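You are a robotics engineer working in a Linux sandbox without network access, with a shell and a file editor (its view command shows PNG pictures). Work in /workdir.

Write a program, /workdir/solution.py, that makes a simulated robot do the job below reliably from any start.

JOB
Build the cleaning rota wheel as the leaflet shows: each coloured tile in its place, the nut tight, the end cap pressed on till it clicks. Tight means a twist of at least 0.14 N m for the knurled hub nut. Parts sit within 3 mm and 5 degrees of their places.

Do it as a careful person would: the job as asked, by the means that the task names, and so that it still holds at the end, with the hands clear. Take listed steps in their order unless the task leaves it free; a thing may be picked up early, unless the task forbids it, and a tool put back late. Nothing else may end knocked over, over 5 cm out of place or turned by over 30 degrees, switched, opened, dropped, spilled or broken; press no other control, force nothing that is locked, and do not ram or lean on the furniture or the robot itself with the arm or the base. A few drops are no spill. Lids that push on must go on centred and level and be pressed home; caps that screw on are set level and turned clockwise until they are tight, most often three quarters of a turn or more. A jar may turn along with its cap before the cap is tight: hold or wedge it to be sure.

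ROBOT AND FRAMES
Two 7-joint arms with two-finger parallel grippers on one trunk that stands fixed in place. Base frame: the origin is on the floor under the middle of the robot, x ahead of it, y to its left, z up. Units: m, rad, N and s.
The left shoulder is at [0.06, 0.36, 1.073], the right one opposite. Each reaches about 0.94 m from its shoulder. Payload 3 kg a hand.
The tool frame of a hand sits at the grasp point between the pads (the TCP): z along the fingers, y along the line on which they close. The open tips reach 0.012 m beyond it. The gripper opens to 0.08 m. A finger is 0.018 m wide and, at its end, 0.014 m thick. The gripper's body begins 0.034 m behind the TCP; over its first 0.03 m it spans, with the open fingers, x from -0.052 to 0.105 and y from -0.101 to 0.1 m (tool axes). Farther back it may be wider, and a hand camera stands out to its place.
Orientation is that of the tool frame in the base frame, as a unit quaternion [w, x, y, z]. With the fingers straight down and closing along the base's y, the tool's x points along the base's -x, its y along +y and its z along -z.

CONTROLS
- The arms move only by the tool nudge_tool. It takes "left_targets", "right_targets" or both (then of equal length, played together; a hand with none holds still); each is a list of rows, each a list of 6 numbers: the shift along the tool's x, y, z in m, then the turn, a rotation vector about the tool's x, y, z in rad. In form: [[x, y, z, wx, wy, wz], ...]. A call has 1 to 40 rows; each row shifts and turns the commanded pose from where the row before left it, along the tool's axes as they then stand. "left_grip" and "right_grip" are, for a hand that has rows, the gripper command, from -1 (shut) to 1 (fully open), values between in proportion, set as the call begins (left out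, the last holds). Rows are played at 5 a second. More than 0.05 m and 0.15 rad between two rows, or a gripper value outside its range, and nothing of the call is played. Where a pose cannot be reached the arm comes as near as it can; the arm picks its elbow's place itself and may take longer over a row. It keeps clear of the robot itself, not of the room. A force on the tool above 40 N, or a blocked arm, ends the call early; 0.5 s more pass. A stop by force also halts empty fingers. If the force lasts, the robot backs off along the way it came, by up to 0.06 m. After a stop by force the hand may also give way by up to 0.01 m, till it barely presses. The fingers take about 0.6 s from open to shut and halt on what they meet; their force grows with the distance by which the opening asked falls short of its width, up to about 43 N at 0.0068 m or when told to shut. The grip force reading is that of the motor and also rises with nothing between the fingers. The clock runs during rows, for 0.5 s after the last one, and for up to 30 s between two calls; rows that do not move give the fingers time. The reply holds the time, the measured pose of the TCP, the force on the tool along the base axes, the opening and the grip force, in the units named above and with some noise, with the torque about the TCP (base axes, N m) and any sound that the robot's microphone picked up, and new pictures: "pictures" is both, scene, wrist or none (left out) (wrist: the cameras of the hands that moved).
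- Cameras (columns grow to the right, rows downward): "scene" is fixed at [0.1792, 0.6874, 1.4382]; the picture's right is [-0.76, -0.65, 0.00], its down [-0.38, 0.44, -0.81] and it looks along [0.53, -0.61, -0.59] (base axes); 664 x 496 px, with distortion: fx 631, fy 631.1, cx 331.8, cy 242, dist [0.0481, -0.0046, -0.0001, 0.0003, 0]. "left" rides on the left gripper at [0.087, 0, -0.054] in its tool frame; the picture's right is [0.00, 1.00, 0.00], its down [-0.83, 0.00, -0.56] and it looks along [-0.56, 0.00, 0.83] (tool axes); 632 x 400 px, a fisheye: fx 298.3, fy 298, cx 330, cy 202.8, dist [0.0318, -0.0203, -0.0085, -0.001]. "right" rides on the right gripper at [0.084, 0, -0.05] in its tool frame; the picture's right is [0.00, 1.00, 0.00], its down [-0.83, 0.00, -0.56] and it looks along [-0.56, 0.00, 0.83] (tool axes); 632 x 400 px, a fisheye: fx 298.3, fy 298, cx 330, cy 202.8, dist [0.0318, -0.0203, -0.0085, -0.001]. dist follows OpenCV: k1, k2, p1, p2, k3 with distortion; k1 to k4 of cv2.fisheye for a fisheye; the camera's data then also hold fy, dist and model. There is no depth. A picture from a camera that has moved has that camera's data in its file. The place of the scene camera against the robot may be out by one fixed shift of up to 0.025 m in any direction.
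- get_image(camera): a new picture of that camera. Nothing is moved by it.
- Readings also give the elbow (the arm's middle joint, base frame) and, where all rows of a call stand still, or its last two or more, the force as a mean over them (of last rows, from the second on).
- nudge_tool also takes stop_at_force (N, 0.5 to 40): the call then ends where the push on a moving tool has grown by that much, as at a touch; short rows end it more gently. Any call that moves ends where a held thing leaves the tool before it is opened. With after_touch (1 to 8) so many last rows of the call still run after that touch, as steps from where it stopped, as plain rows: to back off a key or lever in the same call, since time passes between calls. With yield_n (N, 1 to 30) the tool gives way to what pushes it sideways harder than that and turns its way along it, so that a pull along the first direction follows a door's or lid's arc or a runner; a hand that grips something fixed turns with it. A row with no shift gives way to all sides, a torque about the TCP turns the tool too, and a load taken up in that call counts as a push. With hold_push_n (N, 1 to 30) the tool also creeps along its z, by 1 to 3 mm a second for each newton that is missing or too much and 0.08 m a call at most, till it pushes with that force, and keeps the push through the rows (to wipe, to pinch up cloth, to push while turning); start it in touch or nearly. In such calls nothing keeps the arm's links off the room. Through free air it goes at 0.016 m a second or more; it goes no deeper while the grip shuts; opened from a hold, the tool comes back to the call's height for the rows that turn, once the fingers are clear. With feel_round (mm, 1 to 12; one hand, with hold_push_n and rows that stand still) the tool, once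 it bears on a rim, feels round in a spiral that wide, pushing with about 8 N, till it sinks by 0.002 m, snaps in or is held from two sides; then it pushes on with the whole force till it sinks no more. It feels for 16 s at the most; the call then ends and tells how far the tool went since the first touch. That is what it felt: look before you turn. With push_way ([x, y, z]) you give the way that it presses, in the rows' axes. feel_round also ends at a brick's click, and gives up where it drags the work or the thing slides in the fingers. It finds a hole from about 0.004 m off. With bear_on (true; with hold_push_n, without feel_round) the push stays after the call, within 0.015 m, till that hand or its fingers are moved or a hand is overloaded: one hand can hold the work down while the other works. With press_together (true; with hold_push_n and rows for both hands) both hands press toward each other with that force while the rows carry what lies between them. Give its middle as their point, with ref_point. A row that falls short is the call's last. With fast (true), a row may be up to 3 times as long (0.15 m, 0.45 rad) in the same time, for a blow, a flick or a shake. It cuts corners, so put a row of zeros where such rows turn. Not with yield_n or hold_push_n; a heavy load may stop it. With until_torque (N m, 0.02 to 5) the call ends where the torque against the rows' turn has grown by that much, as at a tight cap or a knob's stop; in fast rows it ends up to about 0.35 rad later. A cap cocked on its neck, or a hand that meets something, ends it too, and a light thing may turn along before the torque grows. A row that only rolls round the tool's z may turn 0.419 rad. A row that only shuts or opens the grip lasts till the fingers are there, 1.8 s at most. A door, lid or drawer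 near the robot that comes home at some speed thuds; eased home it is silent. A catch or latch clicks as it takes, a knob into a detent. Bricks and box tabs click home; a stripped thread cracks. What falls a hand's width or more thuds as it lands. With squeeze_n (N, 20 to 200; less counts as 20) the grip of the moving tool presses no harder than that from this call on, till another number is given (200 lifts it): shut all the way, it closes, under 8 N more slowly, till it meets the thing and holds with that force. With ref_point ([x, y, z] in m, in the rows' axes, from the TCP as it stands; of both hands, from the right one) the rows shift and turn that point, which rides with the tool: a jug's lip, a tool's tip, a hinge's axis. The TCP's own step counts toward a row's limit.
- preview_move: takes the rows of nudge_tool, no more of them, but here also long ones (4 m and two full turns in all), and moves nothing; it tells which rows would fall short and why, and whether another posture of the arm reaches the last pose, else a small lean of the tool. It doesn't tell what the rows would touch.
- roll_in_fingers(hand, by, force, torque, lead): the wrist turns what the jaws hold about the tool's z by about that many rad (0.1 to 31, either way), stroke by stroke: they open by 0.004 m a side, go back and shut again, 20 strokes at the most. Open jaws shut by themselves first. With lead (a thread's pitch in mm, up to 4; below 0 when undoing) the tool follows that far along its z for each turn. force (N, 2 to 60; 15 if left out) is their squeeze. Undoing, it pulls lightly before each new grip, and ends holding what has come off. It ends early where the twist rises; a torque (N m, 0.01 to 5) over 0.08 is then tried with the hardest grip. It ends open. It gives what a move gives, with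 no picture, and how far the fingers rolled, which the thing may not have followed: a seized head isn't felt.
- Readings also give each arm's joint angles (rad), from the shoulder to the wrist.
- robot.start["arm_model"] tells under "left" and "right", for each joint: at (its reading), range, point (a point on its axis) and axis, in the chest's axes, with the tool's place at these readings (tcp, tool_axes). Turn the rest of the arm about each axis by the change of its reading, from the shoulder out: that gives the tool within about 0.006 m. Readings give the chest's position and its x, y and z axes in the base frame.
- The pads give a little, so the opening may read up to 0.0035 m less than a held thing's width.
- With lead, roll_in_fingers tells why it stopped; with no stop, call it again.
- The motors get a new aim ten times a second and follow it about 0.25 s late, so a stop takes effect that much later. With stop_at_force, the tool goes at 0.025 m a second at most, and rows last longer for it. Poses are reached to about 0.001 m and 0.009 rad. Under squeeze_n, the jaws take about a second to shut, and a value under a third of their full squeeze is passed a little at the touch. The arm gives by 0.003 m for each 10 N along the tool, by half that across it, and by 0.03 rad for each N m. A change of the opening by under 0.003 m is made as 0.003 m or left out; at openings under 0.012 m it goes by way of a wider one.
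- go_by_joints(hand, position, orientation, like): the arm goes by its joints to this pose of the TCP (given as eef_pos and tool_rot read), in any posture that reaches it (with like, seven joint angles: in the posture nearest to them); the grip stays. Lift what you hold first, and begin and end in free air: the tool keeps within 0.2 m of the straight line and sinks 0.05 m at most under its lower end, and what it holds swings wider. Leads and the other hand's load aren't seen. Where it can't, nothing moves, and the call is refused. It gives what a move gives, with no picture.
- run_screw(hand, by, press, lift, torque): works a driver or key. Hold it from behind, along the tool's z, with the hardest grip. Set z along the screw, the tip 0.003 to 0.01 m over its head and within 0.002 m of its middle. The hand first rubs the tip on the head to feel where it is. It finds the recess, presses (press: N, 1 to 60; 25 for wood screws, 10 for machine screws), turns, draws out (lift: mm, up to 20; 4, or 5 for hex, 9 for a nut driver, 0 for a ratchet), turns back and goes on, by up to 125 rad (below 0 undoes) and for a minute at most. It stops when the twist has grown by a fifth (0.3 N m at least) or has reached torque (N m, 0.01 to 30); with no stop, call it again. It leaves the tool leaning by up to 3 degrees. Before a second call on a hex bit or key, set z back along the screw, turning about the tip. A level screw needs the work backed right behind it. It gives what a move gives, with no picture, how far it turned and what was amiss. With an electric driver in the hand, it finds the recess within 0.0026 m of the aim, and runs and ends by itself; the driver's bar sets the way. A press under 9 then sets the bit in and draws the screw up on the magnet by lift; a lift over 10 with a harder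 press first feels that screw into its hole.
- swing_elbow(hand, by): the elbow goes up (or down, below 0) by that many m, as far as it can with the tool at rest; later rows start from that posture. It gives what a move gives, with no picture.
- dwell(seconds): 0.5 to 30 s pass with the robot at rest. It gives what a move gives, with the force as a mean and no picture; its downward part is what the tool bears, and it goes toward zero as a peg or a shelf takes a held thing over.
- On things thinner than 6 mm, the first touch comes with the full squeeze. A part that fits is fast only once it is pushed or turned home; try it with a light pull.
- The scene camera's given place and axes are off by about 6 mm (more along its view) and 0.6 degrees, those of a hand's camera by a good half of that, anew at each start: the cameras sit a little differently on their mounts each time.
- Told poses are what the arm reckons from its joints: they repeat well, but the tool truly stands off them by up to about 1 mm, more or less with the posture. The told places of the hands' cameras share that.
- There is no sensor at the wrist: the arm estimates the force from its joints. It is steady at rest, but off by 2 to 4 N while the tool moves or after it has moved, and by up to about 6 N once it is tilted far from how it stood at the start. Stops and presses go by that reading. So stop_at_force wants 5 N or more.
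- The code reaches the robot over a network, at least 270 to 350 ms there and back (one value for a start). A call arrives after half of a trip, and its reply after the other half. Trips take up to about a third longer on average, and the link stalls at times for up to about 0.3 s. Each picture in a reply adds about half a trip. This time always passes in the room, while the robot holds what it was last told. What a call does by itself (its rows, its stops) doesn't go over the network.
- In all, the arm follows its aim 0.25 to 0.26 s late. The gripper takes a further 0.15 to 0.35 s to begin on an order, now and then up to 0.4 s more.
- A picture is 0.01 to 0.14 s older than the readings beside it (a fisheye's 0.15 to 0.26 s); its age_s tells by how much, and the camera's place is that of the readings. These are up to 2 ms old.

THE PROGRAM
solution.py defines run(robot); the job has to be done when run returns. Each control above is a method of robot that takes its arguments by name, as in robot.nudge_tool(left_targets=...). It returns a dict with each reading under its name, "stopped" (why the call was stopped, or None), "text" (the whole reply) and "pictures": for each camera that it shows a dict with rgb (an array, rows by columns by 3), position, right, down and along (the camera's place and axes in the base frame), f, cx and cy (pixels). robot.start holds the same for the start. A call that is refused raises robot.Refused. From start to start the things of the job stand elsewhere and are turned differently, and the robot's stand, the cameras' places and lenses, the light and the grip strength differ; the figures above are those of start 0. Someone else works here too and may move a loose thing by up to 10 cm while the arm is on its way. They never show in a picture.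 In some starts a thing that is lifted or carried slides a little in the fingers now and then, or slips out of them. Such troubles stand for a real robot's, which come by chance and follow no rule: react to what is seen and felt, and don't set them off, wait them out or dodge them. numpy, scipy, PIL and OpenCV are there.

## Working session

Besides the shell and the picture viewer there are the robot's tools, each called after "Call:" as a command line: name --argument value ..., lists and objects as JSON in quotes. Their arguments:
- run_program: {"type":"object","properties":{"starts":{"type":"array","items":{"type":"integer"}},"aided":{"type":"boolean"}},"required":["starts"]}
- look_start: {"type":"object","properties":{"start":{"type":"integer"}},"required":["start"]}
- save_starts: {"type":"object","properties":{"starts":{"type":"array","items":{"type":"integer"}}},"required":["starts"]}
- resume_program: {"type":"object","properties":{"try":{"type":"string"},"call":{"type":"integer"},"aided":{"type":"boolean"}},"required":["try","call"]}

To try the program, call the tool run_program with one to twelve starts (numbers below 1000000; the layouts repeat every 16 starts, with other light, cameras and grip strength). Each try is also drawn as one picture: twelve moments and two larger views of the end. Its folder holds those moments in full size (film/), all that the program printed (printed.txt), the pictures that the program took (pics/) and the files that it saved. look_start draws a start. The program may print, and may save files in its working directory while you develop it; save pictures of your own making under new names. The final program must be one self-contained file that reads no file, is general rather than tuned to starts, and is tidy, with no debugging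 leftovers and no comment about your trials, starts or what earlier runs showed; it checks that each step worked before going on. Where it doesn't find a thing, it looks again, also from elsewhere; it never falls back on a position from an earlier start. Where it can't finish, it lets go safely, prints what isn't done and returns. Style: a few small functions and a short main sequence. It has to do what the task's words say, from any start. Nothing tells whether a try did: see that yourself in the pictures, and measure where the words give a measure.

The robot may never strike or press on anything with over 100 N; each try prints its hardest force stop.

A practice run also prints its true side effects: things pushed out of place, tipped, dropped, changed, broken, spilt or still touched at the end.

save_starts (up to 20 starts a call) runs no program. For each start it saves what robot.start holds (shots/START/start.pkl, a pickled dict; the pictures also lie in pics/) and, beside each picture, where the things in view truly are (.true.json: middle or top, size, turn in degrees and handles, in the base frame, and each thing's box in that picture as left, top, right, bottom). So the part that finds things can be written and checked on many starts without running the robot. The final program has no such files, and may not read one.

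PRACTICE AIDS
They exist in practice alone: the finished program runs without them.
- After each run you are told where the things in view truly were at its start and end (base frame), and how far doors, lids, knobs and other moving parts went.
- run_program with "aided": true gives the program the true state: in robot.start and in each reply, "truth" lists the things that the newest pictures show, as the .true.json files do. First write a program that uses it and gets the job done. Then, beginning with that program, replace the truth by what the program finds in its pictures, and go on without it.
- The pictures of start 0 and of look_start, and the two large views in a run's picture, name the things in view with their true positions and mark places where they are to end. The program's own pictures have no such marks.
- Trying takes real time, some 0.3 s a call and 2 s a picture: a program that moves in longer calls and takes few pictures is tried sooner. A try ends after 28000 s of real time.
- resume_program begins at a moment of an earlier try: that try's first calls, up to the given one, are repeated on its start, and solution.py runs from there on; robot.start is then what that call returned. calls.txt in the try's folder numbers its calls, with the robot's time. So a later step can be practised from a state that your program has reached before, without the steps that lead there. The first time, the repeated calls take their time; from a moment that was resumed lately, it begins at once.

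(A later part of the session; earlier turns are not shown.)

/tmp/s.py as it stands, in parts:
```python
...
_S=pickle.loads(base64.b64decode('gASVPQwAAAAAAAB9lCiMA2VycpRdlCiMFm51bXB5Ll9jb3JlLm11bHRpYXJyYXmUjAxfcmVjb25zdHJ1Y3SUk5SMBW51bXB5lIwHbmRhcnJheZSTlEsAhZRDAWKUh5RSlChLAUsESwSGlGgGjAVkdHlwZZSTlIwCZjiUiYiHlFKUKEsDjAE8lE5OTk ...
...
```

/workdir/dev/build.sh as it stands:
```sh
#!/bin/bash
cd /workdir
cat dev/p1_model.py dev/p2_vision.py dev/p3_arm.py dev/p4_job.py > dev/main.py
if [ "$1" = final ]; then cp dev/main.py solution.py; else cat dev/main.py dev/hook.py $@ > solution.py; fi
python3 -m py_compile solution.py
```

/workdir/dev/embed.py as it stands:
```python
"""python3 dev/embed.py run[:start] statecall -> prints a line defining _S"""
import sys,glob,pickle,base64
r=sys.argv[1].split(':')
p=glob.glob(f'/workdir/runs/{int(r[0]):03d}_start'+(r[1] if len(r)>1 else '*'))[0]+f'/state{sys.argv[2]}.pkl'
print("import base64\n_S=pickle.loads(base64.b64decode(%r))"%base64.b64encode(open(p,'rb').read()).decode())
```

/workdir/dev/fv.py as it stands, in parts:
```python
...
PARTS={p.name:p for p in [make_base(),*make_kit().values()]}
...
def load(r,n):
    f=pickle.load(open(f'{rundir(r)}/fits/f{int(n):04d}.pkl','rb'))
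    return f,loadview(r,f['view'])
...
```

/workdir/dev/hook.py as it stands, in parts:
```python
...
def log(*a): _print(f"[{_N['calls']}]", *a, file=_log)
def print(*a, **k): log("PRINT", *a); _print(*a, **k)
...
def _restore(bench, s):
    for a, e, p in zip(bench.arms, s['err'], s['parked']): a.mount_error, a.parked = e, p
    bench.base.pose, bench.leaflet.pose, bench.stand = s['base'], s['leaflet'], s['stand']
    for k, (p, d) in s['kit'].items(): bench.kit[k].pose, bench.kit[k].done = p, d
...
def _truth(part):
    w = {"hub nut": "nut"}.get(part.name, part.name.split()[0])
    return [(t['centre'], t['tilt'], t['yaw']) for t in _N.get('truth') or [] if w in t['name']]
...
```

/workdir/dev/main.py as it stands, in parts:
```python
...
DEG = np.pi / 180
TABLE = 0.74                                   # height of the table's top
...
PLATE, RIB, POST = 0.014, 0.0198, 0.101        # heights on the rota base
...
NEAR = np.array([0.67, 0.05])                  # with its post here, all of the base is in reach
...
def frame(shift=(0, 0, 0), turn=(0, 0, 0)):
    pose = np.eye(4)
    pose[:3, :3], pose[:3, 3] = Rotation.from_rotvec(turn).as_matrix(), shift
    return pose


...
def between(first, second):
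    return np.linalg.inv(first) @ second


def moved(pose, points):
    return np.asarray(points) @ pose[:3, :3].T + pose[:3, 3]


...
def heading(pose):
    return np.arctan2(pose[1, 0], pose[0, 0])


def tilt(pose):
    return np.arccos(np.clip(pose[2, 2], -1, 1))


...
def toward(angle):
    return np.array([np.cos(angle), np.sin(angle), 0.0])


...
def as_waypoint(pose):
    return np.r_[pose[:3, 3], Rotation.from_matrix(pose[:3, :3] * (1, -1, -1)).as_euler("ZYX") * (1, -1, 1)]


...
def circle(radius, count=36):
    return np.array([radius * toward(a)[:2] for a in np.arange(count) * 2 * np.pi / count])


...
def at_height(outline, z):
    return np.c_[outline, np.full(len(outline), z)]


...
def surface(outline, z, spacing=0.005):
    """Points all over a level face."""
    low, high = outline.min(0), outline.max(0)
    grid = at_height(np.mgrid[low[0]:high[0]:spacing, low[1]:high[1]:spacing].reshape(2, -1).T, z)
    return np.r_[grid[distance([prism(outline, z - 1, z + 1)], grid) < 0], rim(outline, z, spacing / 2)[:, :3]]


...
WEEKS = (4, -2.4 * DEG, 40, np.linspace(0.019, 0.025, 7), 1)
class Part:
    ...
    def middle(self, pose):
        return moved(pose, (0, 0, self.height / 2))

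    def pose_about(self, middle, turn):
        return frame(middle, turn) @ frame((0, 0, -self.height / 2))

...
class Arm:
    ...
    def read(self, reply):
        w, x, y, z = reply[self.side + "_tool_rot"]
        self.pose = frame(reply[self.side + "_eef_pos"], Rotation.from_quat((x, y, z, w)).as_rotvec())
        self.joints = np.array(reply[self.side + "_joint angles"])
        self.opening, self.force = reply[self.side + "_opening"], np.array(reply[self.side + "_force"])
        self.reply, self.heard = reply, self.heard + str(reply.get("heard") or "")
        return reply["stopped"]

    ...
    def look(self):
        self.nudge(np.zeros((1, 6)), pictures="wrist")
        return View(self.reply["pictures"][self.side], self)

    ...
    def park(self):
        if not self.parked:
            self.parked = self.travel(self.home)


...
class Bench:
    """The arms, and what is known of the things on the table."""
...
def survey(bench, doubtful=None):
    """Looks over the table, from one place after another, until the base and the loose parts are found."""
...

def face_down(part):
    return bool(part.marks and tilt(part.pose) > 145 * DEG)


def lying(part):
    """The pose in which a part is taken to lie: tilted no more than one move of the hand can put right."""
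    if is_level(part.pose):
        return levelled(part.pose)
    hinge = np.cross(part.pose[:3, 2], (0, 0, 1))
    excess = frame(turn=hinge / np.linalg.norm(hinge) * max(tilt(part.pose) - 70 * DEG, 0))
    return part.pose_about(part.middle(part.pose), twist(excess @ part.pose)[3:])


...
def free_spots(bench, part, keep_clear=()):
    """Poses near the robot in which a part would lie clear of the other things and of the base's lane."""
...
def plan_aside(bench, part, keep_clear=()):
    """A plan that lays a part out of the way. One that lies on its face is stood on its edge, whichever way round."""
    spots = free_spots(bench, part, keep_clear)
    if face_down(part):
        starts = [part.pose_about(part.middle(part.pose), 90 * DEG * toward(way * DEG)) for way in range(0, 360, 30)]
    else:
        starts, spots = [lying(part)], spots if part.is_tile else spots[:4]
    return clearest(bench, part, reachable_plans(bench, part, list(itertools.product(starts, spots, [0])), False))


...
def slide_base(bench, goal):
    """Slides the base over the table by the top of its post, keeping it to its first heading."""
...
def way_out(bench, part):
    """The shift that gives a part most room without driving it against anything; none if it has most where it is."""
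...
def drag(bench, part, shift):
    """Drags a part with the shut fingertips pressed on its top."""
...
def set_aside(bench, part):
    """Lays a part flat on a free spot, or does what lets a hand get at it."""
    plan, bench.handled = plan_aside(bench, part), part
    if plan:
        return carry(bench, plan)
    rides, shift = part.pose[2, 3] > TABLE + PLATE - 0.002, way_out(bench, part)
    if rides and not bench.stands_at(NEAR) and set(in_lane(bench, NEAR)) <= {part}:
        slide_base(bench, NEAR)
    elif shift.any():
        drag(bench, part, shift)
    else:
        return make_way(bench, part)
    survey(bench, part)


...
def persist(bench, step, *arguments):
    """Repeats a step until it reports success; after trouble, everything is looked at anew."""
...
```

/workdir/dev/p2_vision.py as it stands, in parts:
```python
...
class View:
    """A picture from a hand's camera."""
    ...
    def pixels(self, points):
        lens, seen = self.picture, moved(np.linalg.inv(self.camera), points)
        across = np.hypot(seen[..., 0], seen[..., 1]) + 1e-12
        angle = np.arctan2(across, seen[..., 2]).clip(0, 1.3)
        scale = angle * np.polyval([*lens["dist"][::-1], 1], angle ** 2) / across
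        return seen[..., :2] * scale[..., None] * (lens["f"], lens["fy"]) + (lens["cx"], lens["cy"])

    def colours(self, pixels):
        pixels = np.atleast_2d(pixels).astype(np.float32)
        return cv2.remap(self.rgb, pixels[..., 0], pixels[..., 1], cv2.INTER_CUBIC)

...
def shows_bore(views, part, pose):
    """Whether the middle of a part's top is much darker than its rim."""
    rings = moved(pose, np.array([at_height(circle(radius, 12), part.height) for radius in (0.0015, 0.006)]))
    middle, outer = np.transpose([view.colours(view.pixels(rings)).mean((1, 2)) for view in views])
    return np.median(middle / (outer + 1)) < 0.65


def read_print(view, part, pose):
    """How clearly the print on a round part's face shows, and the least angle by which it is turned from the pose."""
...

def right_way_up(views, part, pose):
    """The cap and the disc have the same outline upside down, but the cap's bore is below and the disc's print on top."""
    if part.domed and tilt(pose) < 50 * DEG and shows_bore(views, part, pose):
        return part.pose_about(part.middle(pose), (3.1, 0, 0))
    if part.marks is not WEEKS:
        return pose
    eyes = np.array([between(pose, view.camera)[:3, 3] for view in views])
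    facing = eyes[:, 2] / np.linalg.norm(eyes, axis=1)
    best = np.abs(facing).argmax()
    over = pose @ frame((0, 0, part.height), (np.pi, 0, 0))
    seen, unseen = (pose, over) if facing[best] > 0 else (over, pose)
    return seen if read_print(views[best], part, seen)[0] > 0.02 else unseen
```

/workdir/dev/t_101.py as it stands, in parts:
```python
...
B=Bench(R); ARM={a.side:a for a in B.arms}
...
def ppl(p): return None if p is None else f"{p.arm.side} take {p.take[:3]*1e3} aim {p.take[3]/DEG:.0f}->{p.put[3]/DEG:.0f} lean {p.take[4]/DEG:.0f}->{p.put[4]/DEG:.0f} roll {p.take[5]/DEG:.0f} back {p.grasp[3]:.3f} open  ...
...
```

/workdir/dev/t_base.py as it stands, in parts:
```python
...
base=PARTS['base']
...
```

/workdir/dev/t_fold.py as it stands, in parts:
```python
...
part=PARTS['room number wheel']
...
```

View /tmp/v.png

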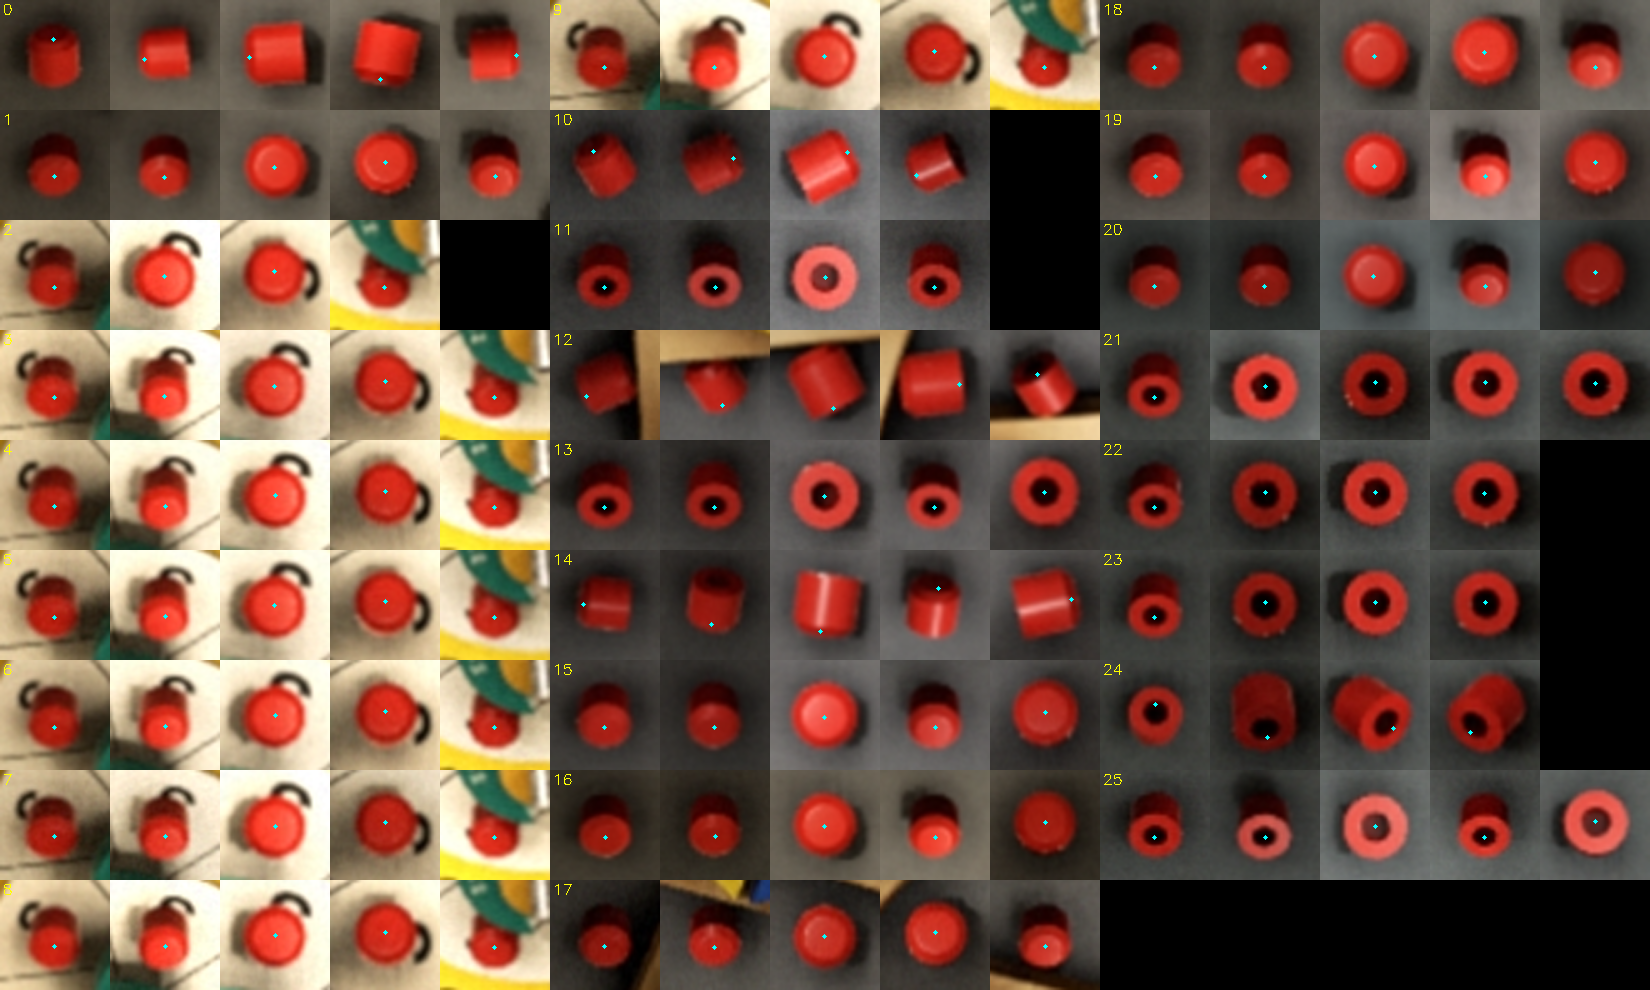

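```bash
cd /workdir && cat > /tmp/tb.py <<'E'
import sys; sys.argv=sys.argv[:1]; __name__='x'
exec(open('/workdir/dev/fv.py').read())
cap=PARTS['end cap']
for i,(name,vs,pose,t) in enumerate(pickle.load(open('/tmp/bore.pkl','rb'))):
    views=[View(v['picture'],types.SimpleNamespace(pose=v['tool'],opening=0.05,mount_error=v['err'])) for v in vs]
    eyes=np.array([between(pose,v.camera)[:3,3] for v in views]); facing=eyes[:,2]/np.linalg.norm(eyes,axis=1)
    over=pose@frame((0,0,cap.height),(np.pi,0,0)); row=f'{i:2d} tilt {tilt(pose)/DEG:3.0f} '
    for k in np.argsort(-np.abs(facing)):
        v=views[k]; seen=pose if facing[k]>0 else over
        rings=moved(seen,np.array([at_height(circle(r,12),cap.height) for r in (0.0015,0.006)]))
        m,o=v.colours(v.pixels(rings)).mean((1,2)); mr,orr=v.colours(v.pixels(rings))[...,0].mean(1)
        s=v.colours(v.pixels(moved(seen,surface(circle(0.006),cap.height,0.001)))[None])[0,:,0]
        lo,hi=np.percentile(s,(15,70))
        row+=f'| f{facing[k]:+.2f} {m/(o+1):.2f} {mr/(orr+1):.2f} {lo/(hi+1):.2f} '
    print(row)
E
python3 /tmp/tb.py
```

```text
 0 tilt  78 | f+0.73 0.83 0.91 0.52 | f+0.33 1.14 1.19 0.65 | f+0.24 0.97 1.05 0.69 | f+0.23 0.98 1.08 0.85 | f+0.15 1.05 1.14 0.79 
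 1 tilt   1 | f+1.00 1.02 1.02 0.93 | f+1.00 1.01 1.01 0.96 | f+0.85 1.03 1.04 0.89 | f+0.84 1.08 1.06 0.85 | f+0.83 1.03 1.06 0.91 
 2 tilt   0 | f+1.00 1.07 1.04 0.93 | f+0.99 1.06 1.07 0.94 | f+0.84 1.10 1.12 0.66 | f+0.84 0.99 1.04 0.94 
 3 tilt   0 | f+1.00 1.08 1.05 0.91 | f+0.99 1.03 1.05 0.93 | f+0.85 1.11 1.06 0.88 | f+0.85 1.02 1.04 0.90 | f+0.84 1.08 1.09 0.73 
 4 tilt   1 | f+1.00 1.08 1.06 0.90 | f+0.99 1.05 1.06 0.89 | f+0.85 1.10 1.07 0.88 | f+0.85 1.00 1.04 0.93 | f+0.83 1.13 1.12 0.78 
 5 tilt   1 | f+1.00 1.09 1.05 0.89 | f+0.99 1.02 1.04 0.90 | f+0.85 1.15 1.09 0.87 | f+0.85 1.03 1.05 0.91 | f+0.83 1.05 1.06 0.76 
 6 tilt   1 | f+1.00 1.07 1.04 0.91 | f+0.99 1.05 1.07 0.91 | f+0.85 1.11 1.08 0.88 | f+0.85 1.03 1.05 0.93 | f+0.83 1.09 1.10 0.73 
 7 tilt   1 | f+1.00 1.04 1.02 0.96 | f+0.99 1.02 1.06 0.91 | f+0.85 1.00 1.04 0.90 | f+0.85 1.12 1.07 0.86 | f+0.83 1.09 1.09 0.79 
 8 tilt   1 | f+1.00 1.06 1.05 0.90 | f+0.99 1.00 1.05 0.91 | f+0.85 1.03 1.05 0.92 | f+0.85 1.09 1.05 0.92 | f+0.83 1.10 1.10 0.76 
 9 tilt   0 | f+1.00 1.03 1.03 0.91 | f+0.99 1.02 1.06 0.89 | f+0.85 1.07 1.05 0.90 | f+0.84 0.97 1.01 0.92 | f+0.84 1.11 1.11 0.77 
10 tilt  81 | f+0.62 0.73 0.81 0.45 | f+0.44 0.89 0.99 0.59 | f+0.23 1.06 1.13 0.83 | f-0.14 0.73 0.76 0.53 
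11 tilt   1 | f+1.00 0.47 0.46 0.50 | f+0.84 0.06 0.08 0.29 | f+0.83 0.03 0.04 0.21 | f+0.83 0.11 0.15 0.27 
12 tilt  65 | f+0.84 0.46 0.50 0.12 | f+0.46 1.63 1.48 0.29 | f+0.39 1.38 1.36 0.29 | f+0.19 1.10 1.16 0.71 | f-0.10 0.59 0.80 0.64 
13 tilt   1 | f+1.00 0.22 0.25 0.35 | f+0.99 0.11 0.12 0.22 | f+0.84 0.12 0.17 0.27 | f+0.83 0.08 0.11 0.28 | f+0.83 0.05 0.07 0.26 
14 tilt  81 | f+0.70 0.62 0.72 0.38 | f-0.39 0.55 0.60 0.51 | f+0.25 0.84 0.99 0.72 | f+0.19 1.02 1.03 0.87 | f+0.13 0.97 1.09 0.84 
15 tilt   1 | f+1.00 1.08 1.04 0.92 | f+1.00 1.08 1.03 0.94 | f+0.85 1.01 1.04 0.93 | f+0.84 1.17 1.09 0.84 | f+0.84 0.95 1.00 0.94 
16 tilt   1 | f+1.00 1.03 1.03 0.93 | f+1.00 1.06 1.05 0.95 | f+0.84 0.97 1.00 0.95 | f+0.84 1.03 1.03 0.92 | f+0.83 1.15 1.10 0.82 
17 tilt   1 | f+1.00 1.05 1.03 0.92 | f+1.00 1.02 1.03 0.94 | f+0.85 1.02 1.05 0.92 | f+0.84 1.10 1.08 0.82 | f+0.84 1.01 1.04 0.94 
18 tilt   1 | f+1.00 1.04 1.04 0.91 | f+0.99 1.03 1.03 0.92 | f+0.85 1.01 1.04 0.92 | f+0.85 1.15 1.09 0.83 | f+0.84 0.96 1.00 0.91 
19 tilt   1 | f+1.00 1.08 1.04 0.91 | f+1.00 1.03 1.03 0.96 | f+0.86 1.03 1.04 0.92 | f+0.85 0.98 1.00 0.96 | f+0.84 1.16 1.07 0.88 
20 tilt   2 | f+1.00 1.05 1.03 0.91 | f+1.00 1.00 1.02 0.94 | f+0.86 1.00 1.02 0.92 | f+0.85 1.16 1.11 0.83 | f+0.84 0.94 0.99 0.94 
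21 tilt   1 | f+1.00 0.09 0.11 0.25 | f+1.00 0.03 0.02 0.12 | f+1.00 0.03 0.03 0.12 | f+1.00 0.15 0.18 0.25 | f+0.84 0.10 0.13 0.25 
22 tilt   1 | f+1.00 0.04 0.03 0.13 | f+1.00 0.06 0.06 0.15 | f+1.00 0.14 0.17 0.24 | f+0.84 0.08 0.10 0.24 
23 tilt   0 | f+1.00 0.04 0.03 0.13 | f+1.00 0.03 0.02 0.11 | f+0.99 0.13 0.16 0.22 | f+0.84 0.13 0.16 0.30 
24 tilt  61 | f+0.89 0.28 0.37 0.16 | f+0.57 0.59 0.64 0.13 | f+0.56 0.55 0.63 0.19 | f+0.54 0.75 0.85 0.24 
25 tilt   1 | f+1.00 0.41 0.38 0.42 | f+0.99 0.39 0.37 0.38 | f+0.85 0.03 0.05 0.22 | f+0.84 0.08 0.11 0.24 | f+0.81 0.11 0.16 0.26 
```

```bash
cd /workdir && python3 - <<'E'
p='dev/p2_vision.py'; s=open(p).read()
old=s[s.index('def right_way_up'):]
new='''def right_way_up(views, part, pose):
    """The cap and the disc have the same outline upside down, but the cap's bore is below and the disc's print on top."""
    if not part.domed and part.marks is not WEEKS:
        return pose
    eyes = np.array([between(pose, view.camera)[:3, 3] for view in views])
    facing = eyes[:, 2] / np.linalg.norm(eyes, axis=1)
    best = np.abs(facing).argmax()
    over = pose @ frame((0, 0, part.height), (np.pi, 0, 0))
    seen, unseen = (pose, over) if facing[best] > 0 else (over, pose)
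    if part.domed:
        square_on = itertools.compress(views, facing / facing[best] > 0.8)
        return unseen if shows_bore(square_on, part, seen) else seen
    return seen if read_print(views[best], part, seen)[0] > 0.02 else unseen


'''
s=s.replace(old,new).replace("np.median(middle / (outer + 1)) < 0.65","np.median(middle / (outer + 1)) < 0.56")
open(p,'w').write(s)
import glob
for p in glob.glob('dev/p[34]_*.py'):
    s=open(p).read()
    s=s.replace('''    """A plan that lays a part out of the way. One that lies on its face is stood on its edge, whichever way round."""
    spots = free_spots(bench, part, keep_clear)
    if face_down(part):
        starts = [part.pose_about(part.middle(part.pose), 90 * DEG * toward(way * DEG)) for way in range(0, 360, 30)]
    else:
        starts, spots = [lying(part)], spots if part.is_tile else spots[:4]
    return clearest''','''    """A plan that lays a part out of the way. One that is upside down is tipped on to its edge, whichever way round."""
    starts, spots = [lying(part)], free_spots(bench, part, keep_clear)
    if upside_down(part):
        tip = (90 if face_down(part) else 70) * DEG
        starts = [part.pose_about(part.middle(part.pose), tip * toward(way * DEG)) for way in range(0, 360, 30)]
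    spots = spots if part.is_tile or face_down(part) else spots[:4]
    return clearest''')
    s=s.replace('''def face_down(part):
    return bool(part.marks and tilt(part.pose) > 145 * DEG)
''','''def upside_down(part):
    return tilt(part.pose) > 145 * DEG


def face_down(part):
    return bool(part.marks and upside_down(part))
''')
    s=s.replace("rides, shift = part.pose[2, 3] > TABLE + PLATE - 0.002, way_out(bench, part)",
                "rides, shift = part.middle(part.pose)[2] - part.height / 2 > TABLE + PLATE - 0.002, way_out(bench, part)")
    s=s.replace("    excess = frame(turn=hinge / np.linalg.norm(hinge) * max","    excess = frame(turn=hinge / (np.linalg.norm(hinge) + 1e-12) * max")
    open(p,'w').write(s)
E
dev/build.sh && diff runs/035_start101/solution.py dev/main.py
cat > /tmp/t2.py <<'E'
QUIET=True
exec(open('/workdir/dev/t_101.py').read())
for i,(name,vs,pose,t) in enumerate(pickle.load(open('/tmp/bore.pkl','rb'))):
    views=[View(v['picture'],types.SimpleNamespace(pose=v['tool'],opening=0.05,mount_error=v['err'])) for v in vs]
    print(i,round(tilt(right_way_up(views,cap,pose))/DEG),t and t[0][1],end=' | ')
print()
for bx in 0.754,0.671:
  B.base.pose[:2,3]=bx,0.047
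  for x,y,z in (.861,.247,0),(.89,.247,0),(.537,.219,0),(.55,-.12,0),(.86,-.2,0),(.9,-.1,0),(.7,.25,0),(.7,-.35,0),(bx+.16,.05,0),(bx-.04,.03,.037),(bx-.09,.1,.014):
    t=time.time(); cap.pose=cap.pose_about((x,y,TABLE+z+0.00775),(3.13,0,0)); pl=plan_aside(B,cap)
    print(bx,x,y,z,ppl(pl),'%.0fs'%(time.time()-t),flush=True)
E
python3 /tmp/t2.py
```

```text
571c571
<     return np.median(middle / (outer + 1)) < 0.65
---
>     return np.median(middle / (outer + 1)) < 0.56
592,594c592
<     if part.domed and tilt(pose) < 50 * DEG and shows_bore(views, part, pose):
<         return part.pose_about(part.middle(pose), (3.1, 0, 0))
<     if part.marks is not WEEKS:
---
>     if not part.domed and part.marks is not WEEKS:
600a599,601
>     if part.domed:
>         square_on = itertools.compress(views, facing / facing[best] > 0.8)
>         return unseen if shows_bore(square_on, part, seen) else seen
1001a1003,1006
> def upside_down(part):
>     return tilt(part.pose) > 145 * DEG
> 
> 
1003c1008
<     return bool(part.marks and tilt(part.pose) > 145 * DEG)
---
>     return bool(part.marks and upside_down(part))
1011c1016
<     excess = frame(turn=hinge / np.linalg.norm(hinge) * max(tilt(part.pose) - 70 * DEG, 0))
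---
>     excess = frame(turn=hinge / (np.linalg.norm(hinge) + 1e-12) * max(tilt(part.pose) - 70 * DEG, 0))
1155,1160c1160,1165
<     """A plan that lays a part out of the way. One that lies on its face is stood on its edge, whichever way round."""
<     spots = free_spots(bench, part, keep_clear)
<     if face_down(part):
<         starts = [part.pose_about(part.middle(part.pose), 90 * DEG * toward(way * DEG)) for way in range(0, 360, 30)]
<     else:
<         starts, spots = [lying(part)], spots if part.is_tile else spots[:4]
---
>     """A plan that lays a part out of the way. One that is upside down is tipped on to its edge, whichever way round."""
>     starts, spots = [lying(part)], free_spots(bench, part, keep_clear)
>     if upside_down(part):
>         tip = (90 if face_down(part) else 70) * DEG
>         starts = [part.pose_about(part.middle(part.pose), tip * toward(way * DEG)) for way in range(0, 360, 30)]
>     spots = spots if part.is_tile or face_down(part) else spots[:4]
1452c1457
<     rides, shift = part.pose[2, 3] > TABLE + PLATE - 0.002, way_out(bench, part)
---
>     rides, shift = part.middle(part.pose)[2] - part.height / 2 > TABLE + PLATE - 0.002, way_out(bench, part)
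right [ 3.85  2.18 -7.58  4.12  3.45  2.17] [0.76 0.04 0.74]
left [-1.19 -1.67 -2.04 -1.75  0.21 -1.03] [0.76 0.05 0.74]
0 78 90 | 1 1 0 | 2 0 0 | 3 0 0 | 4 1 0 | 5 1 0 | 6 1 0 | 7 1 0 | 8 1 0 | 9 0 0 | 10 81 90 | 11 179 180 | 12 115 89 | 13 179 180 | 14 81 90 | 15 1 0 | 16 1 0 | 17 1 0 | 18 1 [] | 19 1 [] | 20 2 None | 21 179 None | 22 179 None | 23 180 None | 24 119 None | 25 179 None | 
0.754 0.861 0.247 0 left take [855.24 250.32 755.71] aim 150->150 lean -22->48 roll 0 back 0.005 open 0.034 lift 0.04 put [543.51 217.4  756.72] cost 2.0 3s
0.754 0.89 0.247 0 left take [883.35 247.   755.71] aim 180->180 lean -22->48 roll 0 back 0.005 open 0.034 lift 0.04 put [544.2  220.   756.72] cost 2.0 3s
0.754 0.537 0.219 0 right take [531.24 215.68 755.71] aim -150->-150 lean -22->48 roll 0 back 0.005 open 0.034 lift 0.04 put [ 543.51 -137.4   756.72] cost 2.0 6s
0.754 0.55 -0.12 0 right take [ 544.24 -123.32  755.71] aim -150->-150 lean -22->48 roll 0 back 0.005 open 0.034 lift 0.04 put [ 543.51 -137.4   756.72] cost 2.0 6s
0.754 0.86 -0.2 0 right take [ 854.24 -203.32  755.71] aim -150->-150 lean -22->48 roll 0 back 0.005 open 0.034 lift 0.04 put [ 543.51 -137.4   756.72] cost 2.0 3s
0.754 0.9 -0.1 0 None 3s
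0.754 0.7 0.25 0 left take [693.35 250.   755.71] aim 180->180 lean -22->48 roll 0 back 0.005 open 0.034 lift 0.04 put [544.2  220.   756.72] cost 2.1 6s
0.754 0.7 -0.35 0 right take [ 693.35 -350.    755.71] aim 180->180 lean -22->48 roll 0 back 0.005 open 0.034 lift 0.04 put [ 544.2  -140.    756.72] cost 2.0 3s
0.754 0.914 0.05 0 None 3s
0.754 0.714 0.03 0.037 right take [707.82  26.43 792.13] aim -150->-150 lean -30->40 roll 0 back 0.004 open 0.034 lift 0.04 put [ 542.9  -137.75  756.98] cost 1.5 11s
0.754 0.664 0.1 0.014 None 10s
0.671 0.861 0.247 0 left take [856.72 244.53 760.4 ] aim -150->-150 lean -22->48 roll 0 back 0.010 open 0.034 lift 0.04 put [627.84 225.1  756.72] cost 3.1 3s
0.671 0.89 0.247 0 left take [885.3  244.29 759.83] aim -150->-150 lean -30->40 roll 0 back 0.009 open 0.034 lift 0.04 put [627.23 224.75 756.98] cost 3.2 3s
0.671 0.537 0.219 0 right take [531.24 222.32 755.71] aim 150->150 lean -22->48 roll 0 back 0.005 open 0.034 lift 0.04 put [ 543.51 -142.6   756.72] cost 2.2 6s
0.671 0.55 -0.12 0 right take [ 552.71 -124.7   759.83] aim -60->-60 lean -30->40 roll 0 back 0.009 open 0.034 lift 0.04 put [ 534.25 -131.77  756.98] cost 4.0 6s
0.671 0.86 -0.2 0 right take [ 854.24 -196.68  755.71] aim 150->150 lean -22->48 roll 0 back 0.005 open 0.034 lift 0.04 put [ 623.51 -142.6   756.72] cost 2.1 3s
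0.671 0.9 -0.1 0 right take [ 894.39 -100.    757.9 ] aim 0->0 lean 48->-22 roll -0 back -0.008 open 0.034 lift 0.04 put [ 546.62 -140.    756.5 ] cost 6.0 3s
0.671 0.7 0.25 0 left take [705.76 253.32 755.71] aim 30->30 lean -22->48 roll 0 back 0.005 open 0.034 lift 0.04 put [534.49 217.4  756.72] cost 3.1 6s
0.671 0.7 -0.35 0 right take [ 694.24 -346.68  755.71] aim 150->150 lean -22->48 roll 0 back 0.005 open 0.034 lift 0.04 put [ 623.51 -142.6   756.72] cost 2.2 3s
0.671 0.8310000000000001 0.05 0 None 6s
0.671 0.631 0.03 0.037 right take [623.87  30.   792.13] aim 180->180 lean -30->40 roll 0 back 0.004 open 0.034 lift 0.04 put [ 543.5  -140.    756.98] cost 1.7 12s
0.671 0.5810000000000001 0.1 0.014 None 11s
```

```bash
cd /workdir && cat > dev/resume_cap.py <<'E'
def _run(robot):
    bench = Bench(robot); _restore(bench, _S)
    bench.kit['nut'].seat = _S['nut']; bench.facing = heading(bench.base.pose); bench.tight = True
    survey(bench, bench.kit['cap'])
    try: persist(bench, press_cap)
    except Trouble as t: print("STOP", t)
    print('clicked', bench.clicked)
    for arm in bench.arms: arm.park()
E
python3 dev/embed.py 35:101 1 > /tmp/s.py; dev/build.sh /tmp/s.py dev/resume_cap.py
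```

```text
(no output)
```

Call:
resume_program --try "035_start101" --call 608 --aided true

```text
start 101: the program ran to its end; ended at 1742 s after 123 calls; force stops 0; side effects: none; picture: runs/037_start101/film.png
truly, at the start (base frame, m): rota base middle [0.751, 0.044, 0.79], turned -86.0 degrees; red chore tile middle [0.758, 0.261, 0.748], turned -94.0 degrees; yellow chore tile middle [0.581, 0.291, 0.748], turned -72.0 degrees; blue chore tile middle [0.69, -0.178, 0.748], turned -88.0 degrees; orange chore tile middle [0.762, -0.184, 0.748], turned -96.0 degrees; green chore tile middle [0.679, 0.31, 0.748], turned -86.0 degrees; purple chore tile middle [0.573, -0.105, 0.748], turned -90.0 degrees; spacer bush middle [0.85, -0.173, 0.749], turned -58.0 degrees; room number wheel middle [0.899, 0.372, 0.749], turned -83.0 degrees; week disc middle [0.833, -0.291, 0.746], turned -86.0 degrees; brass collar middle [0.904, 0.221, 0.745], turned -107.0 degrees; knurled hub nut middle [0.74, -0.288, 0.748], turned -58.0 degrees; end cap middle [0.609, -0.29, 0.748], turned -108.0 degrees
truly, at the end (base frame, m): rota base middle [0.742, 0.045, 0.79], turned -86.0 degrees; red chore tile middle [0.672, 0.04, 0.762], turned -86.0 degrees; yellow chore tile middle [0.718, -0.028, 0.762], turned -26.0 degrees; blue chore tile middle [0.799, -0.023, 0.762], turned 34.0 degrees; orange chore tile middle [0.836, 0.051, 0.762], turned 94.0 degrees; green chore tile middle [0.791, 0.12, 0.762], turned 154.0 degrees; purple chore tile middle [0.709, 0.115, 0.762], turned -146.0 degrees; room number wheel middle [0.754, 0.046, 0.781], turned -87.0 degrees; week disc middle [0.754, 0.046, 0.797], turned -87.0 degrees; brass collar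 middle [0.754, 0.046, 0.808], turned -134.0 degrees; knurled hub nut middle [0.754, 0.046, 0.822], turned -68.0 degrees; end cap middle [0.754, 0.046, 0.841], turned 45.0 degrees
the end cap is not where it was put; looking again
clicked True
```

```bash
cd /workdir && grep -vE "^\[[0-9]+\]   fit#" runs/037_start101/log.txt | grep -vE "\. go_by|> " | cut -c1-230 | head -120
```

```text
[1]   . nudge r 2  t=1491.2 [0.7529, 0.0408, 0.9301] F [-1.6, -0.8, 0.9] op 0.0269  
[6]   . nudge l 1  t=1504.7 [0.8001, 0.2488, 0.9158] F [-1.4, 0.4, 1.8] op 0.0355  
[8]   . nudge l 1  t=1506.9 [0.8001, 0.2492, 0.9297] F [0.0, 1.3, 0.7] op 0.0355  
[10]   . nudge l 2  t=1510.8 [0.8635, 0.2819, 0.881] F [-0.9, 0.2, 0.5] op 0.0355  
[12]   . nudge l 2  t=1513.2 [0.8631, 0.2825, 0.9298] F [-1.1, 1.9, 2.3] op 0.0355  
[14]   . nudge l 3  t=1521.5 [0.8074, 0.2569, 0.8733] F [0.3, 0.5, -1.1] op 0.0355  
[16]   . nudge l 3  t=1524.3 [0.8075, 0.2566, 0.9289] F [-0.4, -0.2, -1.0] op 0.0355  
[18]   . nudge l 3  t=1532.8 [0.8293, 0.2944, 0.874] F [-0.4, 1.1, 1.9] op 0.0355  
[20]   . nudge l 3  t=1535.4 [0.8289, 0.2941, 0.9296] F [-2.3, 2.6, -1.0] op 0.0355  
[22]   . nudge l 3  t=1542.2 [0.8189, 0.2156, 0.8725] F [-0.4, 1.0, -0.2] op 0.0355  
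[23] < free_pose middle [860.82 246.55 752.42] tilt 13 toward 3 h -0 TRUE [([0.861, 0.247, 0.748], 180, 43.0)] match 0.81 views 5 cpu 1.9
[23] < examine middle [860.76 246.8  747.75] tilt 180 toward -24 h 0 TRUE [([0.861, 0.247, 0.748], 180, 43.0)] cpu 2.5
[23] < survey {'blue': None, 'yellow': None, 'red': None, 'purple': None, 'green': None, 'orange': None, 'spacer': None, 'wheel': None, 'disc': None, 'collar': None, 'nut': None, 'cap': [861.0, 247.0]} leaflet [959.  11. 740.] r[ 
[23] < plan_aside left take [0.86 0.25 0.76] aim 150->150 lean -22->48 roll 0 back 0.005 open 0.034 lift 0.04 seating False goal [0.54 0.22] cost 2.0 q [ 0.1   0.83  0.03  1.36  0.22  0.61 -0.57] cpu 3.4
[24]   . nudge l 3  t=1550.3 [0.8185, 0.2145, 0.9301] F [-0.7, 0.7, -0.6] op 0.0355  
[26]   . nudge l 5  t=1554.6 [0.8557, 0.2496, 0.8066] F [-1.4, 0.0, 0.0] op 0.0355  
[27]   . nudge l 1 {'left_grip': -0.15} t=1555.6 [0.8554, 0.2495, 0.8056] F [-2.0, 0.0, 0.1] op 0.0355  
[28]   . nudge l 2  t=1556.9 [0.8553, 0.2506, 0.7781] F [-1.7, -0.3, 0.6] op 0.0355  
[29]   . nudge l 5 {'stop_at_force': 9} t=1558.7 [0.8552, 0.2499, 0.7544] F [-0.6, -3.1, -0.9] op 0.0355  
[30]   . nudge l 1 {'left_grip': -1.0} t=1560.1 [0.8552, 0.25, 0.7547] F [-0.2, -2.4, -1.1] op 0.0168  
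[31]   . nudge l 18  t=1564.5 [0.5432, 0.2155, 0.7858] F [0.5, 1.0, 3.8] op 0.0168  
[32]   . nudge l 6 {'stop_at_force': 7} t=1566.5 [0.544, 0.2176, 0.7579] F [-0.1, 2.7, 7.6] op 0.0168  
[33]   . nudge l 1 {'left_grip': -0.325} t=1567.9 [0.5438, 0.2172, 0.7571] F [0.0, 1.0, 3.8] op 0.0269  
[34]   . nudge l 2  t=1569.1 [0.5428, 0.2172, 0.8019] F [-0.4, 0.6, 2.1] op 0.0269  
[35] PRINT the end cap is not where it was put; looking again
[36]   . nudge l 6  t=1572.4 [0.5422, 0.2175, 0.9299] F [-0.5, 1.5, 2.1] op 0.0269  
[44]   . nudge l 1  t=1594.0 [0.4851, 0.2145, 0.9152] F [-1.6, 1.2, 0.7] op 0.0269  
[46]   . nudge l 1  t=1596.3 [0.4854, 0.2146, 0.9303] F [-1.1, 0.8, 0.5] op 0.0269  
[48]   . nudge l 1  t=1600.4 [0.5473, 0.1522, 0.9163] F [-0.1, 0.7, 1.1] op 0.0269  
[50]   . nudge l 1  t=1602.7 [0.547, 0.1521, 0.9289] F [-0.9, -1.0, 2.5] op 0.0269  
[52]   . nudge l 3  t=1606.5 [0.5475, 0.2477, 0.8803] F [-2.5, 2.4, 1.9] op 0.0269  
[54]   . nudge l 2  t=1609.0 [0.547, 0.2475, 0.9293] F [-1.1, 1.5, 0.1] op 0.0269  
[56]   . nudge l 1  t=1614.3 [0.5478, 0.2771, 0.9151] F [-1.9, 1.2, 1.8] op 0.0269  
[58]   . nudge l 1  t=1616.5 [0.5479, 0.2772, 0.9301] F [-2.1, 0.8, -0.2] op 0.0269  
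[60]   . nudge l 3  t=1622.2 [0.5213, 0.2629, 0.8728] F [-0.9, -0.3, 0.7] op 0.0269  
[61] < free_pose middle [545.38 214.31 751.9 ] tilt 98 toward -28 h 77 TRUE [([0.545, 0.215, 0.749], 90, 61.0)] match 0.85 views 5 cpu 1.9
[61] < examine middle [545.38 214.31 751.9 ] tilt 82 toward 152 h 77 TRUE [([0.545, 0.215, 0.749], 90, 61.0)] cpu 2.5
[61] < survey {'blue': None, 'yellow': None, 'red': None, 'purple': None, 'green': None, 'orange': None, 'spacer': None, 'wheel': None, 'disc': None, 'collar': None, 'nut': None, 'cap': [552.0, 211.0]} leaflet [959.  14. 740.] r[ 
[61] < plan_aside right take [0.54 0.22 0.76] aim 153->153 lean -30->40 roll 2 back 0.004 open 0.034 lift 0.04 seating False goal [ 0.54 -0.14] cost 1.9 q [ 1.21  0.84 -0.33  1.33 -0.34  1.01  1.65] cpu 1.0
[62]   . nudge l 3  t=1627.9 [0.5212, 0.2632, 0.9299] F [-2.8, 0.2, -0.1] op 0.0269  
[65]   . nudge r 5  t=1636.0 [0.5395, 0.2178, 0.81] F [0.3, -1.6, 1.0] op 0.0269  
[66]   . nudge r 1 {'right_grip': -0.15} t=1637.2 [0.5392, 0.2177, 0.8096] F [0.2, -1.5, 0.6] op 0.0338  
[67]   . nudge r 2  t=1638.5 [0.5393, 0.2177, 0.7809] F [-0.6, -1.7, 0.3] op 0.0338  
[68]   . nudge r 5 {'stop_at_force': 9} t=1640.2 [0.539, 0.2178, 0.7598] F [-0.1, -0.5, 0.8] op 0.0338  
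[69]   . nudge r 1 {'right_grip': -1.0} t=1641.7 [0.5389, 0.2176, 0.7598] F [-0.3, -0.3, 0.8] op 0.0168  
[70]   . nudge r 20  t=1646.5 [0.5425, -0.1414, 0.7861] F [-0.6, -0.1, 0.1] op 0.0166  
[71]   . nudge r 6 {'stop_at_force': 7} t=1648.7 [0.5425, -0.1426, 0.7624] F [-1.1, -0.6, -0.8] op 0.0166  stopped in row 6 (right hand): the force on the tool changed by as much as was asked; the commanded pose now lies on the ro
[72]   . nudge r 1 {'right_grip': -0.325} t=1650.0 [0.5423, -0.1425, 0.7623] F [-1.0, -0.5, -1.1] op 0.0266  
[73]   . nudge r 2  t=1651.4 [0.542, -0.1427, 0.8079] F [-0.7, -0.6, -0.3] op 0.0266  
[75]   . nudge r 5  t=1654.5 [0.5422, -0.1428, 0.9292] F [-0.9, -0.2, -1.0] op 0.0266  
[77]   . nudge r 1  t=1657.5 [0.4728, -0.1396, 0.9149] F [-0.1, -0.3, 0.8] op 0.0266  
[79]   . nudge r 1  t=1659.8 [0.4725, -0.1402, 0.9302] F [0.0, -0.3, 0.2] op 0.0266  
[81]   . nudge r 1  t=1663.9 [0.5353, -0.0769, 0.9151] F [-0.5, -1.0, -0.5] op 0.0266  
[83]   . nudge r 1  t=1666.1 [0.5352, -0.0771, 0.9305] F [-0.3, -0.3, 0.0] op 0.0266  
[85]   . nudge r 3  t=1670.0 [0.5354, -0.1734, 0.8798] F [-0.9, -1.1, 0.6] op 0.0266  
[87]   . nudge r 3  t=1672.6 [0.5352, -0.1734, 0.9294] F [-0.9, -1.4, -0.2] op 0.0266  
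[89]   . nudge r 1  t=1678.0 [0.5351, -0.202, 0.9163] F [-0.4, -0.3, 1.5] op 0.0266  
[91]   . nudge r 1  t=1680.3 [0.535, -0.2024, 0.9299] F [0.1, -0.1, -0.8] op 0.0266  
[93]   . nudge r 3  t=1684.5 [0.4834, -0.1211, 0.872] F [-0.1, -0.5, 1.5] op 0.0266  
[94] < free_pose middle [ 534.99 -139.6   750.61] tilt 12 toward -62 h 123 TRUE [([0.535, -0.139, 0.748], 0, 72.0)] match 0.85 views 5 cpu 1.7
[94] < examine middle [ 535.3  -139.45  747.75] tilt 2 toward 148 h 123 TRUE [([0.535, -0.139, 0.748], 0, 72.0)] cpu 2.2
[94] < mount checkpoint 94 cpu 3.2
[94] < press_cap False cpu 3.2
[94] < best_plan right take [ 0.54 -0.14  0.76] aim 93->65 lean 40->40 roll 0 back 0.004 open 0.034 lift 0.04 seating True goal [0.75 0.05] cost 0.6 q [ 0.39  0.19 -0.1   2.34  1.12  0.79  0.91] cpu 0.4
[95]   . nudge r 3  t=1689.4 [0.483, -0.1217, 0.9296] F [0.6, -1.6, 0.1] op 0.0266  
[97]   . nudge r 5  t=1695.6 [0.5357, -0.1444, 0.807] F [-1.0, 0.0, 0.9] op 0.0266  
[98]   . nudge r 1 {'right_grip': -0.15} t=1697.2 [0.5355, -0.1447, 0.8071] F [-1.2, 0.2, 1.0] op 0.0336  
[100]   . nudge r 2  t=1699.6 [0.536, -0.1438, 0.7797] F [-0.7, -0.6, 0.5] op 0.0336  
[101]   . nudge r 5 {'stop_at_force': 9} t=1701.4 [0.5362, -0.1437, 0.7566] F [-2.1, -0.1, 0.4] op 0.0336  
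[102]   . nudge r 1 {'right_grip': -1.0} t=1702.8 [0.5361, -0.1438, 0.7566] F [-1.6, -0.7, 0.3] op 0.0168  
[103]   . nudge r 20  t=1707.6 [0.7511, 0.0419, 0.8709] F [-1.9, -0.8, 1.8] op 0.0168  
[105]   . nudge r 2 {'stop_at_force': 10} t=1710.1 [0.7528, 0.0416, 0.8602] F [-1.4, -0.8, 1.4] op 0.0168  
[106]   . nudge r 1 {'stop_at_force': 10} t=1711.1 [0.7521, 0.0408, 0.8605] F [-1.3, -0.5, 0.9] op 0.0168  
[107]   . nudge r 5 {'stop_at_force': 6} t=1712.9 [0.7522, 0.0406, 0.8518] F [-1.3, -1.6, 0.4] op 0.0168  
[108]   . nudge r 1 {'stop_at_force': 8} t=1714.0 [0.7522, 0.0408, 0.8511] F [-0.9, -1.7, 0.8] op 0.0168  
[109]   . nudge r 1 {'right_grip': -0.325} t=1715.2 [0.7522, 0.0408, 0.8511] F [-0.9, -1.9, 0.8] op 0.0269  
[110]   . nudge r 2  t=1716.4 [0.7521, 0.0401, 0.895] F [-0.8, -0.7, 0.1] op 0.0269  
[111] in_place end cap True [ 0.12 -0.29  1.59] r[-0.77  0.43 -0.  ]
[111] < mount checkpoint 111 cpu 0.6
[112]   . nudge r 2  t=1718.9 [0.7513, 0.0403, 0.9301] F [-0.7, -1.9, 0.2] op 0.0269  
[115]   . nudge l 2  t=1727.0 [0.7536, 0.0454, 0.8922] F [0.6, 0.5, 2.9] op 0.0269  
[116]   . nudge l 1 {'left_grip': 0.15} t=1728.4 [0.7544, 0.0453, 0.8922] F [-0.3, -0.3, 2.7] op 0.0458  
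[118]   . nudge l 1 {'left_grip': -1.0} t=1731.3 [0.7543, 0.0453, 0.8922] F [-0.3, -0.3, 2.8] op 0.0  
[119]   . nudge l 2 {'stop_at_force': 10} t=1732.8 [0.7546, 0.0466, 0.8739] F [-1.5, 0.3, 2.0] op 0.0  
[120]   . nudge l 13 {'stop_at_force': 15} t=1735.4 [0.7552, 0.0466, 0.8606] F [-1.6, 0.6, 0.7] op 0.0  heard: snap | stopped in row 9 (left hand): the force on the tool changed by as much as was asked; the commanded pose now lies
[121]   . nudge l 3  t=1736.8 [0.7543, 0.0477, 0.8739] F [-1.8, -0.1, -0.7] op 0.0  
[121] < press_cap True cpu 0.7
[121] PRINT clicked True
[122]   . nudge l 3  t=1738.3 [0.7542, 0.0477, 0.9297] F [-0.8, 1.2, 0.7] op 0.0  
[123] END cpu 15.260025853
```

```bash
cd /workdir && cat > dev/resume_drag.py <<'E'
def _run(robot):
    bench = Bench(robot); _restore(bench, _S); cap = bench.kit['cap']
    bench.kit['nut'].seat = _S['nut']; bench.facing = heading(bench.base.pose); bench.tight = True
    cap.pose = cap.pose_about((0.8608, 0.2468, 0.74775), (3.13, 0, 0))
    slide_base(bench, NEAR)
    for _ in range(5):
        drag(bench, cap, way_out(bench, cap))
        arm = bench.arms[0]; log('tool', as_waypoint(arm.pose)[3:] / DEG, arm.joints); arm.look()
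        t = _truth(cap); log('truth', t)
        if t: cap.pose = cap.pose_about((*t[0][0][:2], 0.74775), (3.13, 0, 0))
    for arm in bench.arms: arm.park()
E
dev/build.sh /tmp/s.py dev/resume_drag.py
```

```text
(no output)
```

Call:
resume_program --try "035_start101" --call 608 --aided true

```text
start 101: the program ran to its end; ended at 1629 s after 57 calls; force stops 1, the hardest at 40 N; side effects: none; picture: runs/038_start101/film.png
truly, at the start (base frame, m): rota base middle [0.751, 0.044, 0.79], turned -86.0 degrees; red chore tile middle [0.758, 0.261, 0.748], turned -94.0 degrees; yellow chore tile middle [0.581, 0.291, 0.748], turned -72.0 degrees; blue chore tile middle [0.69, -0.178, 0.748], turned -88.0 degrees; orange chore tile middle [0.762, -0.184, 0.748], turned -96.0 degrees; green chore tile middle [0.679, 0.31, 0.748], turned -86.0 degrees; purple chore tile middle [0.573, -0.105, 0.748], turned -90.0 degrees; spacer bush middle [0.85, -0.173, 0.749], turned -58.0 degrees; room number wheel middle [0.899, 0.372, 0.749], turned -83.0 degrees; week disc middle [0.833, -0.291, 0.746], turned -86.0 degrees; brass collar middle [0.904, 0.221, 0.745], turned -107.0 degrees; knurled hub nut middle [0.74, -0.288, 0.748], turned -58.0 degrees; end cap middle [0.609, -0.29, 0.748], turned -108.0 degrees
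truly, at the end (base frame, m): rota base middle [0.661, 0.048, 0.79], turned -84.0 degrees; red chore tile middle [0.591, 0.04, 0.762], turned -84.0 degrees; yellow chore tile middle [0.64, -0.027, 0.762], turned -24.0 degrees; blue chore tile middle [0.721, -0.017, 0.762], turned 36.0 degrees; orange chore tile middle [0.755, 0.058, 0.762], turned 96.0 degrees; green chore tile middle [0.706, 0.125, 0.762], turned 156.0 degrees; purple chore tile middle [0.624, 0.116, 0.762], turned -144.0 degrees; room number wheel middle [0.672, 0.049, 0.781], turned -84.0 degrees; week disc middle [0.672, 0.049, 0.797], turned -84.0 degrees; brass collar middle [0.672, 0.049, 0.808], turned -131.0 degrees; knurled hub nut middle [0.673, 0.049, 0.822], turned -65.0 degrees; end cap middle [0.839, 0.247, 0.748], turned 135.0 degrees
```

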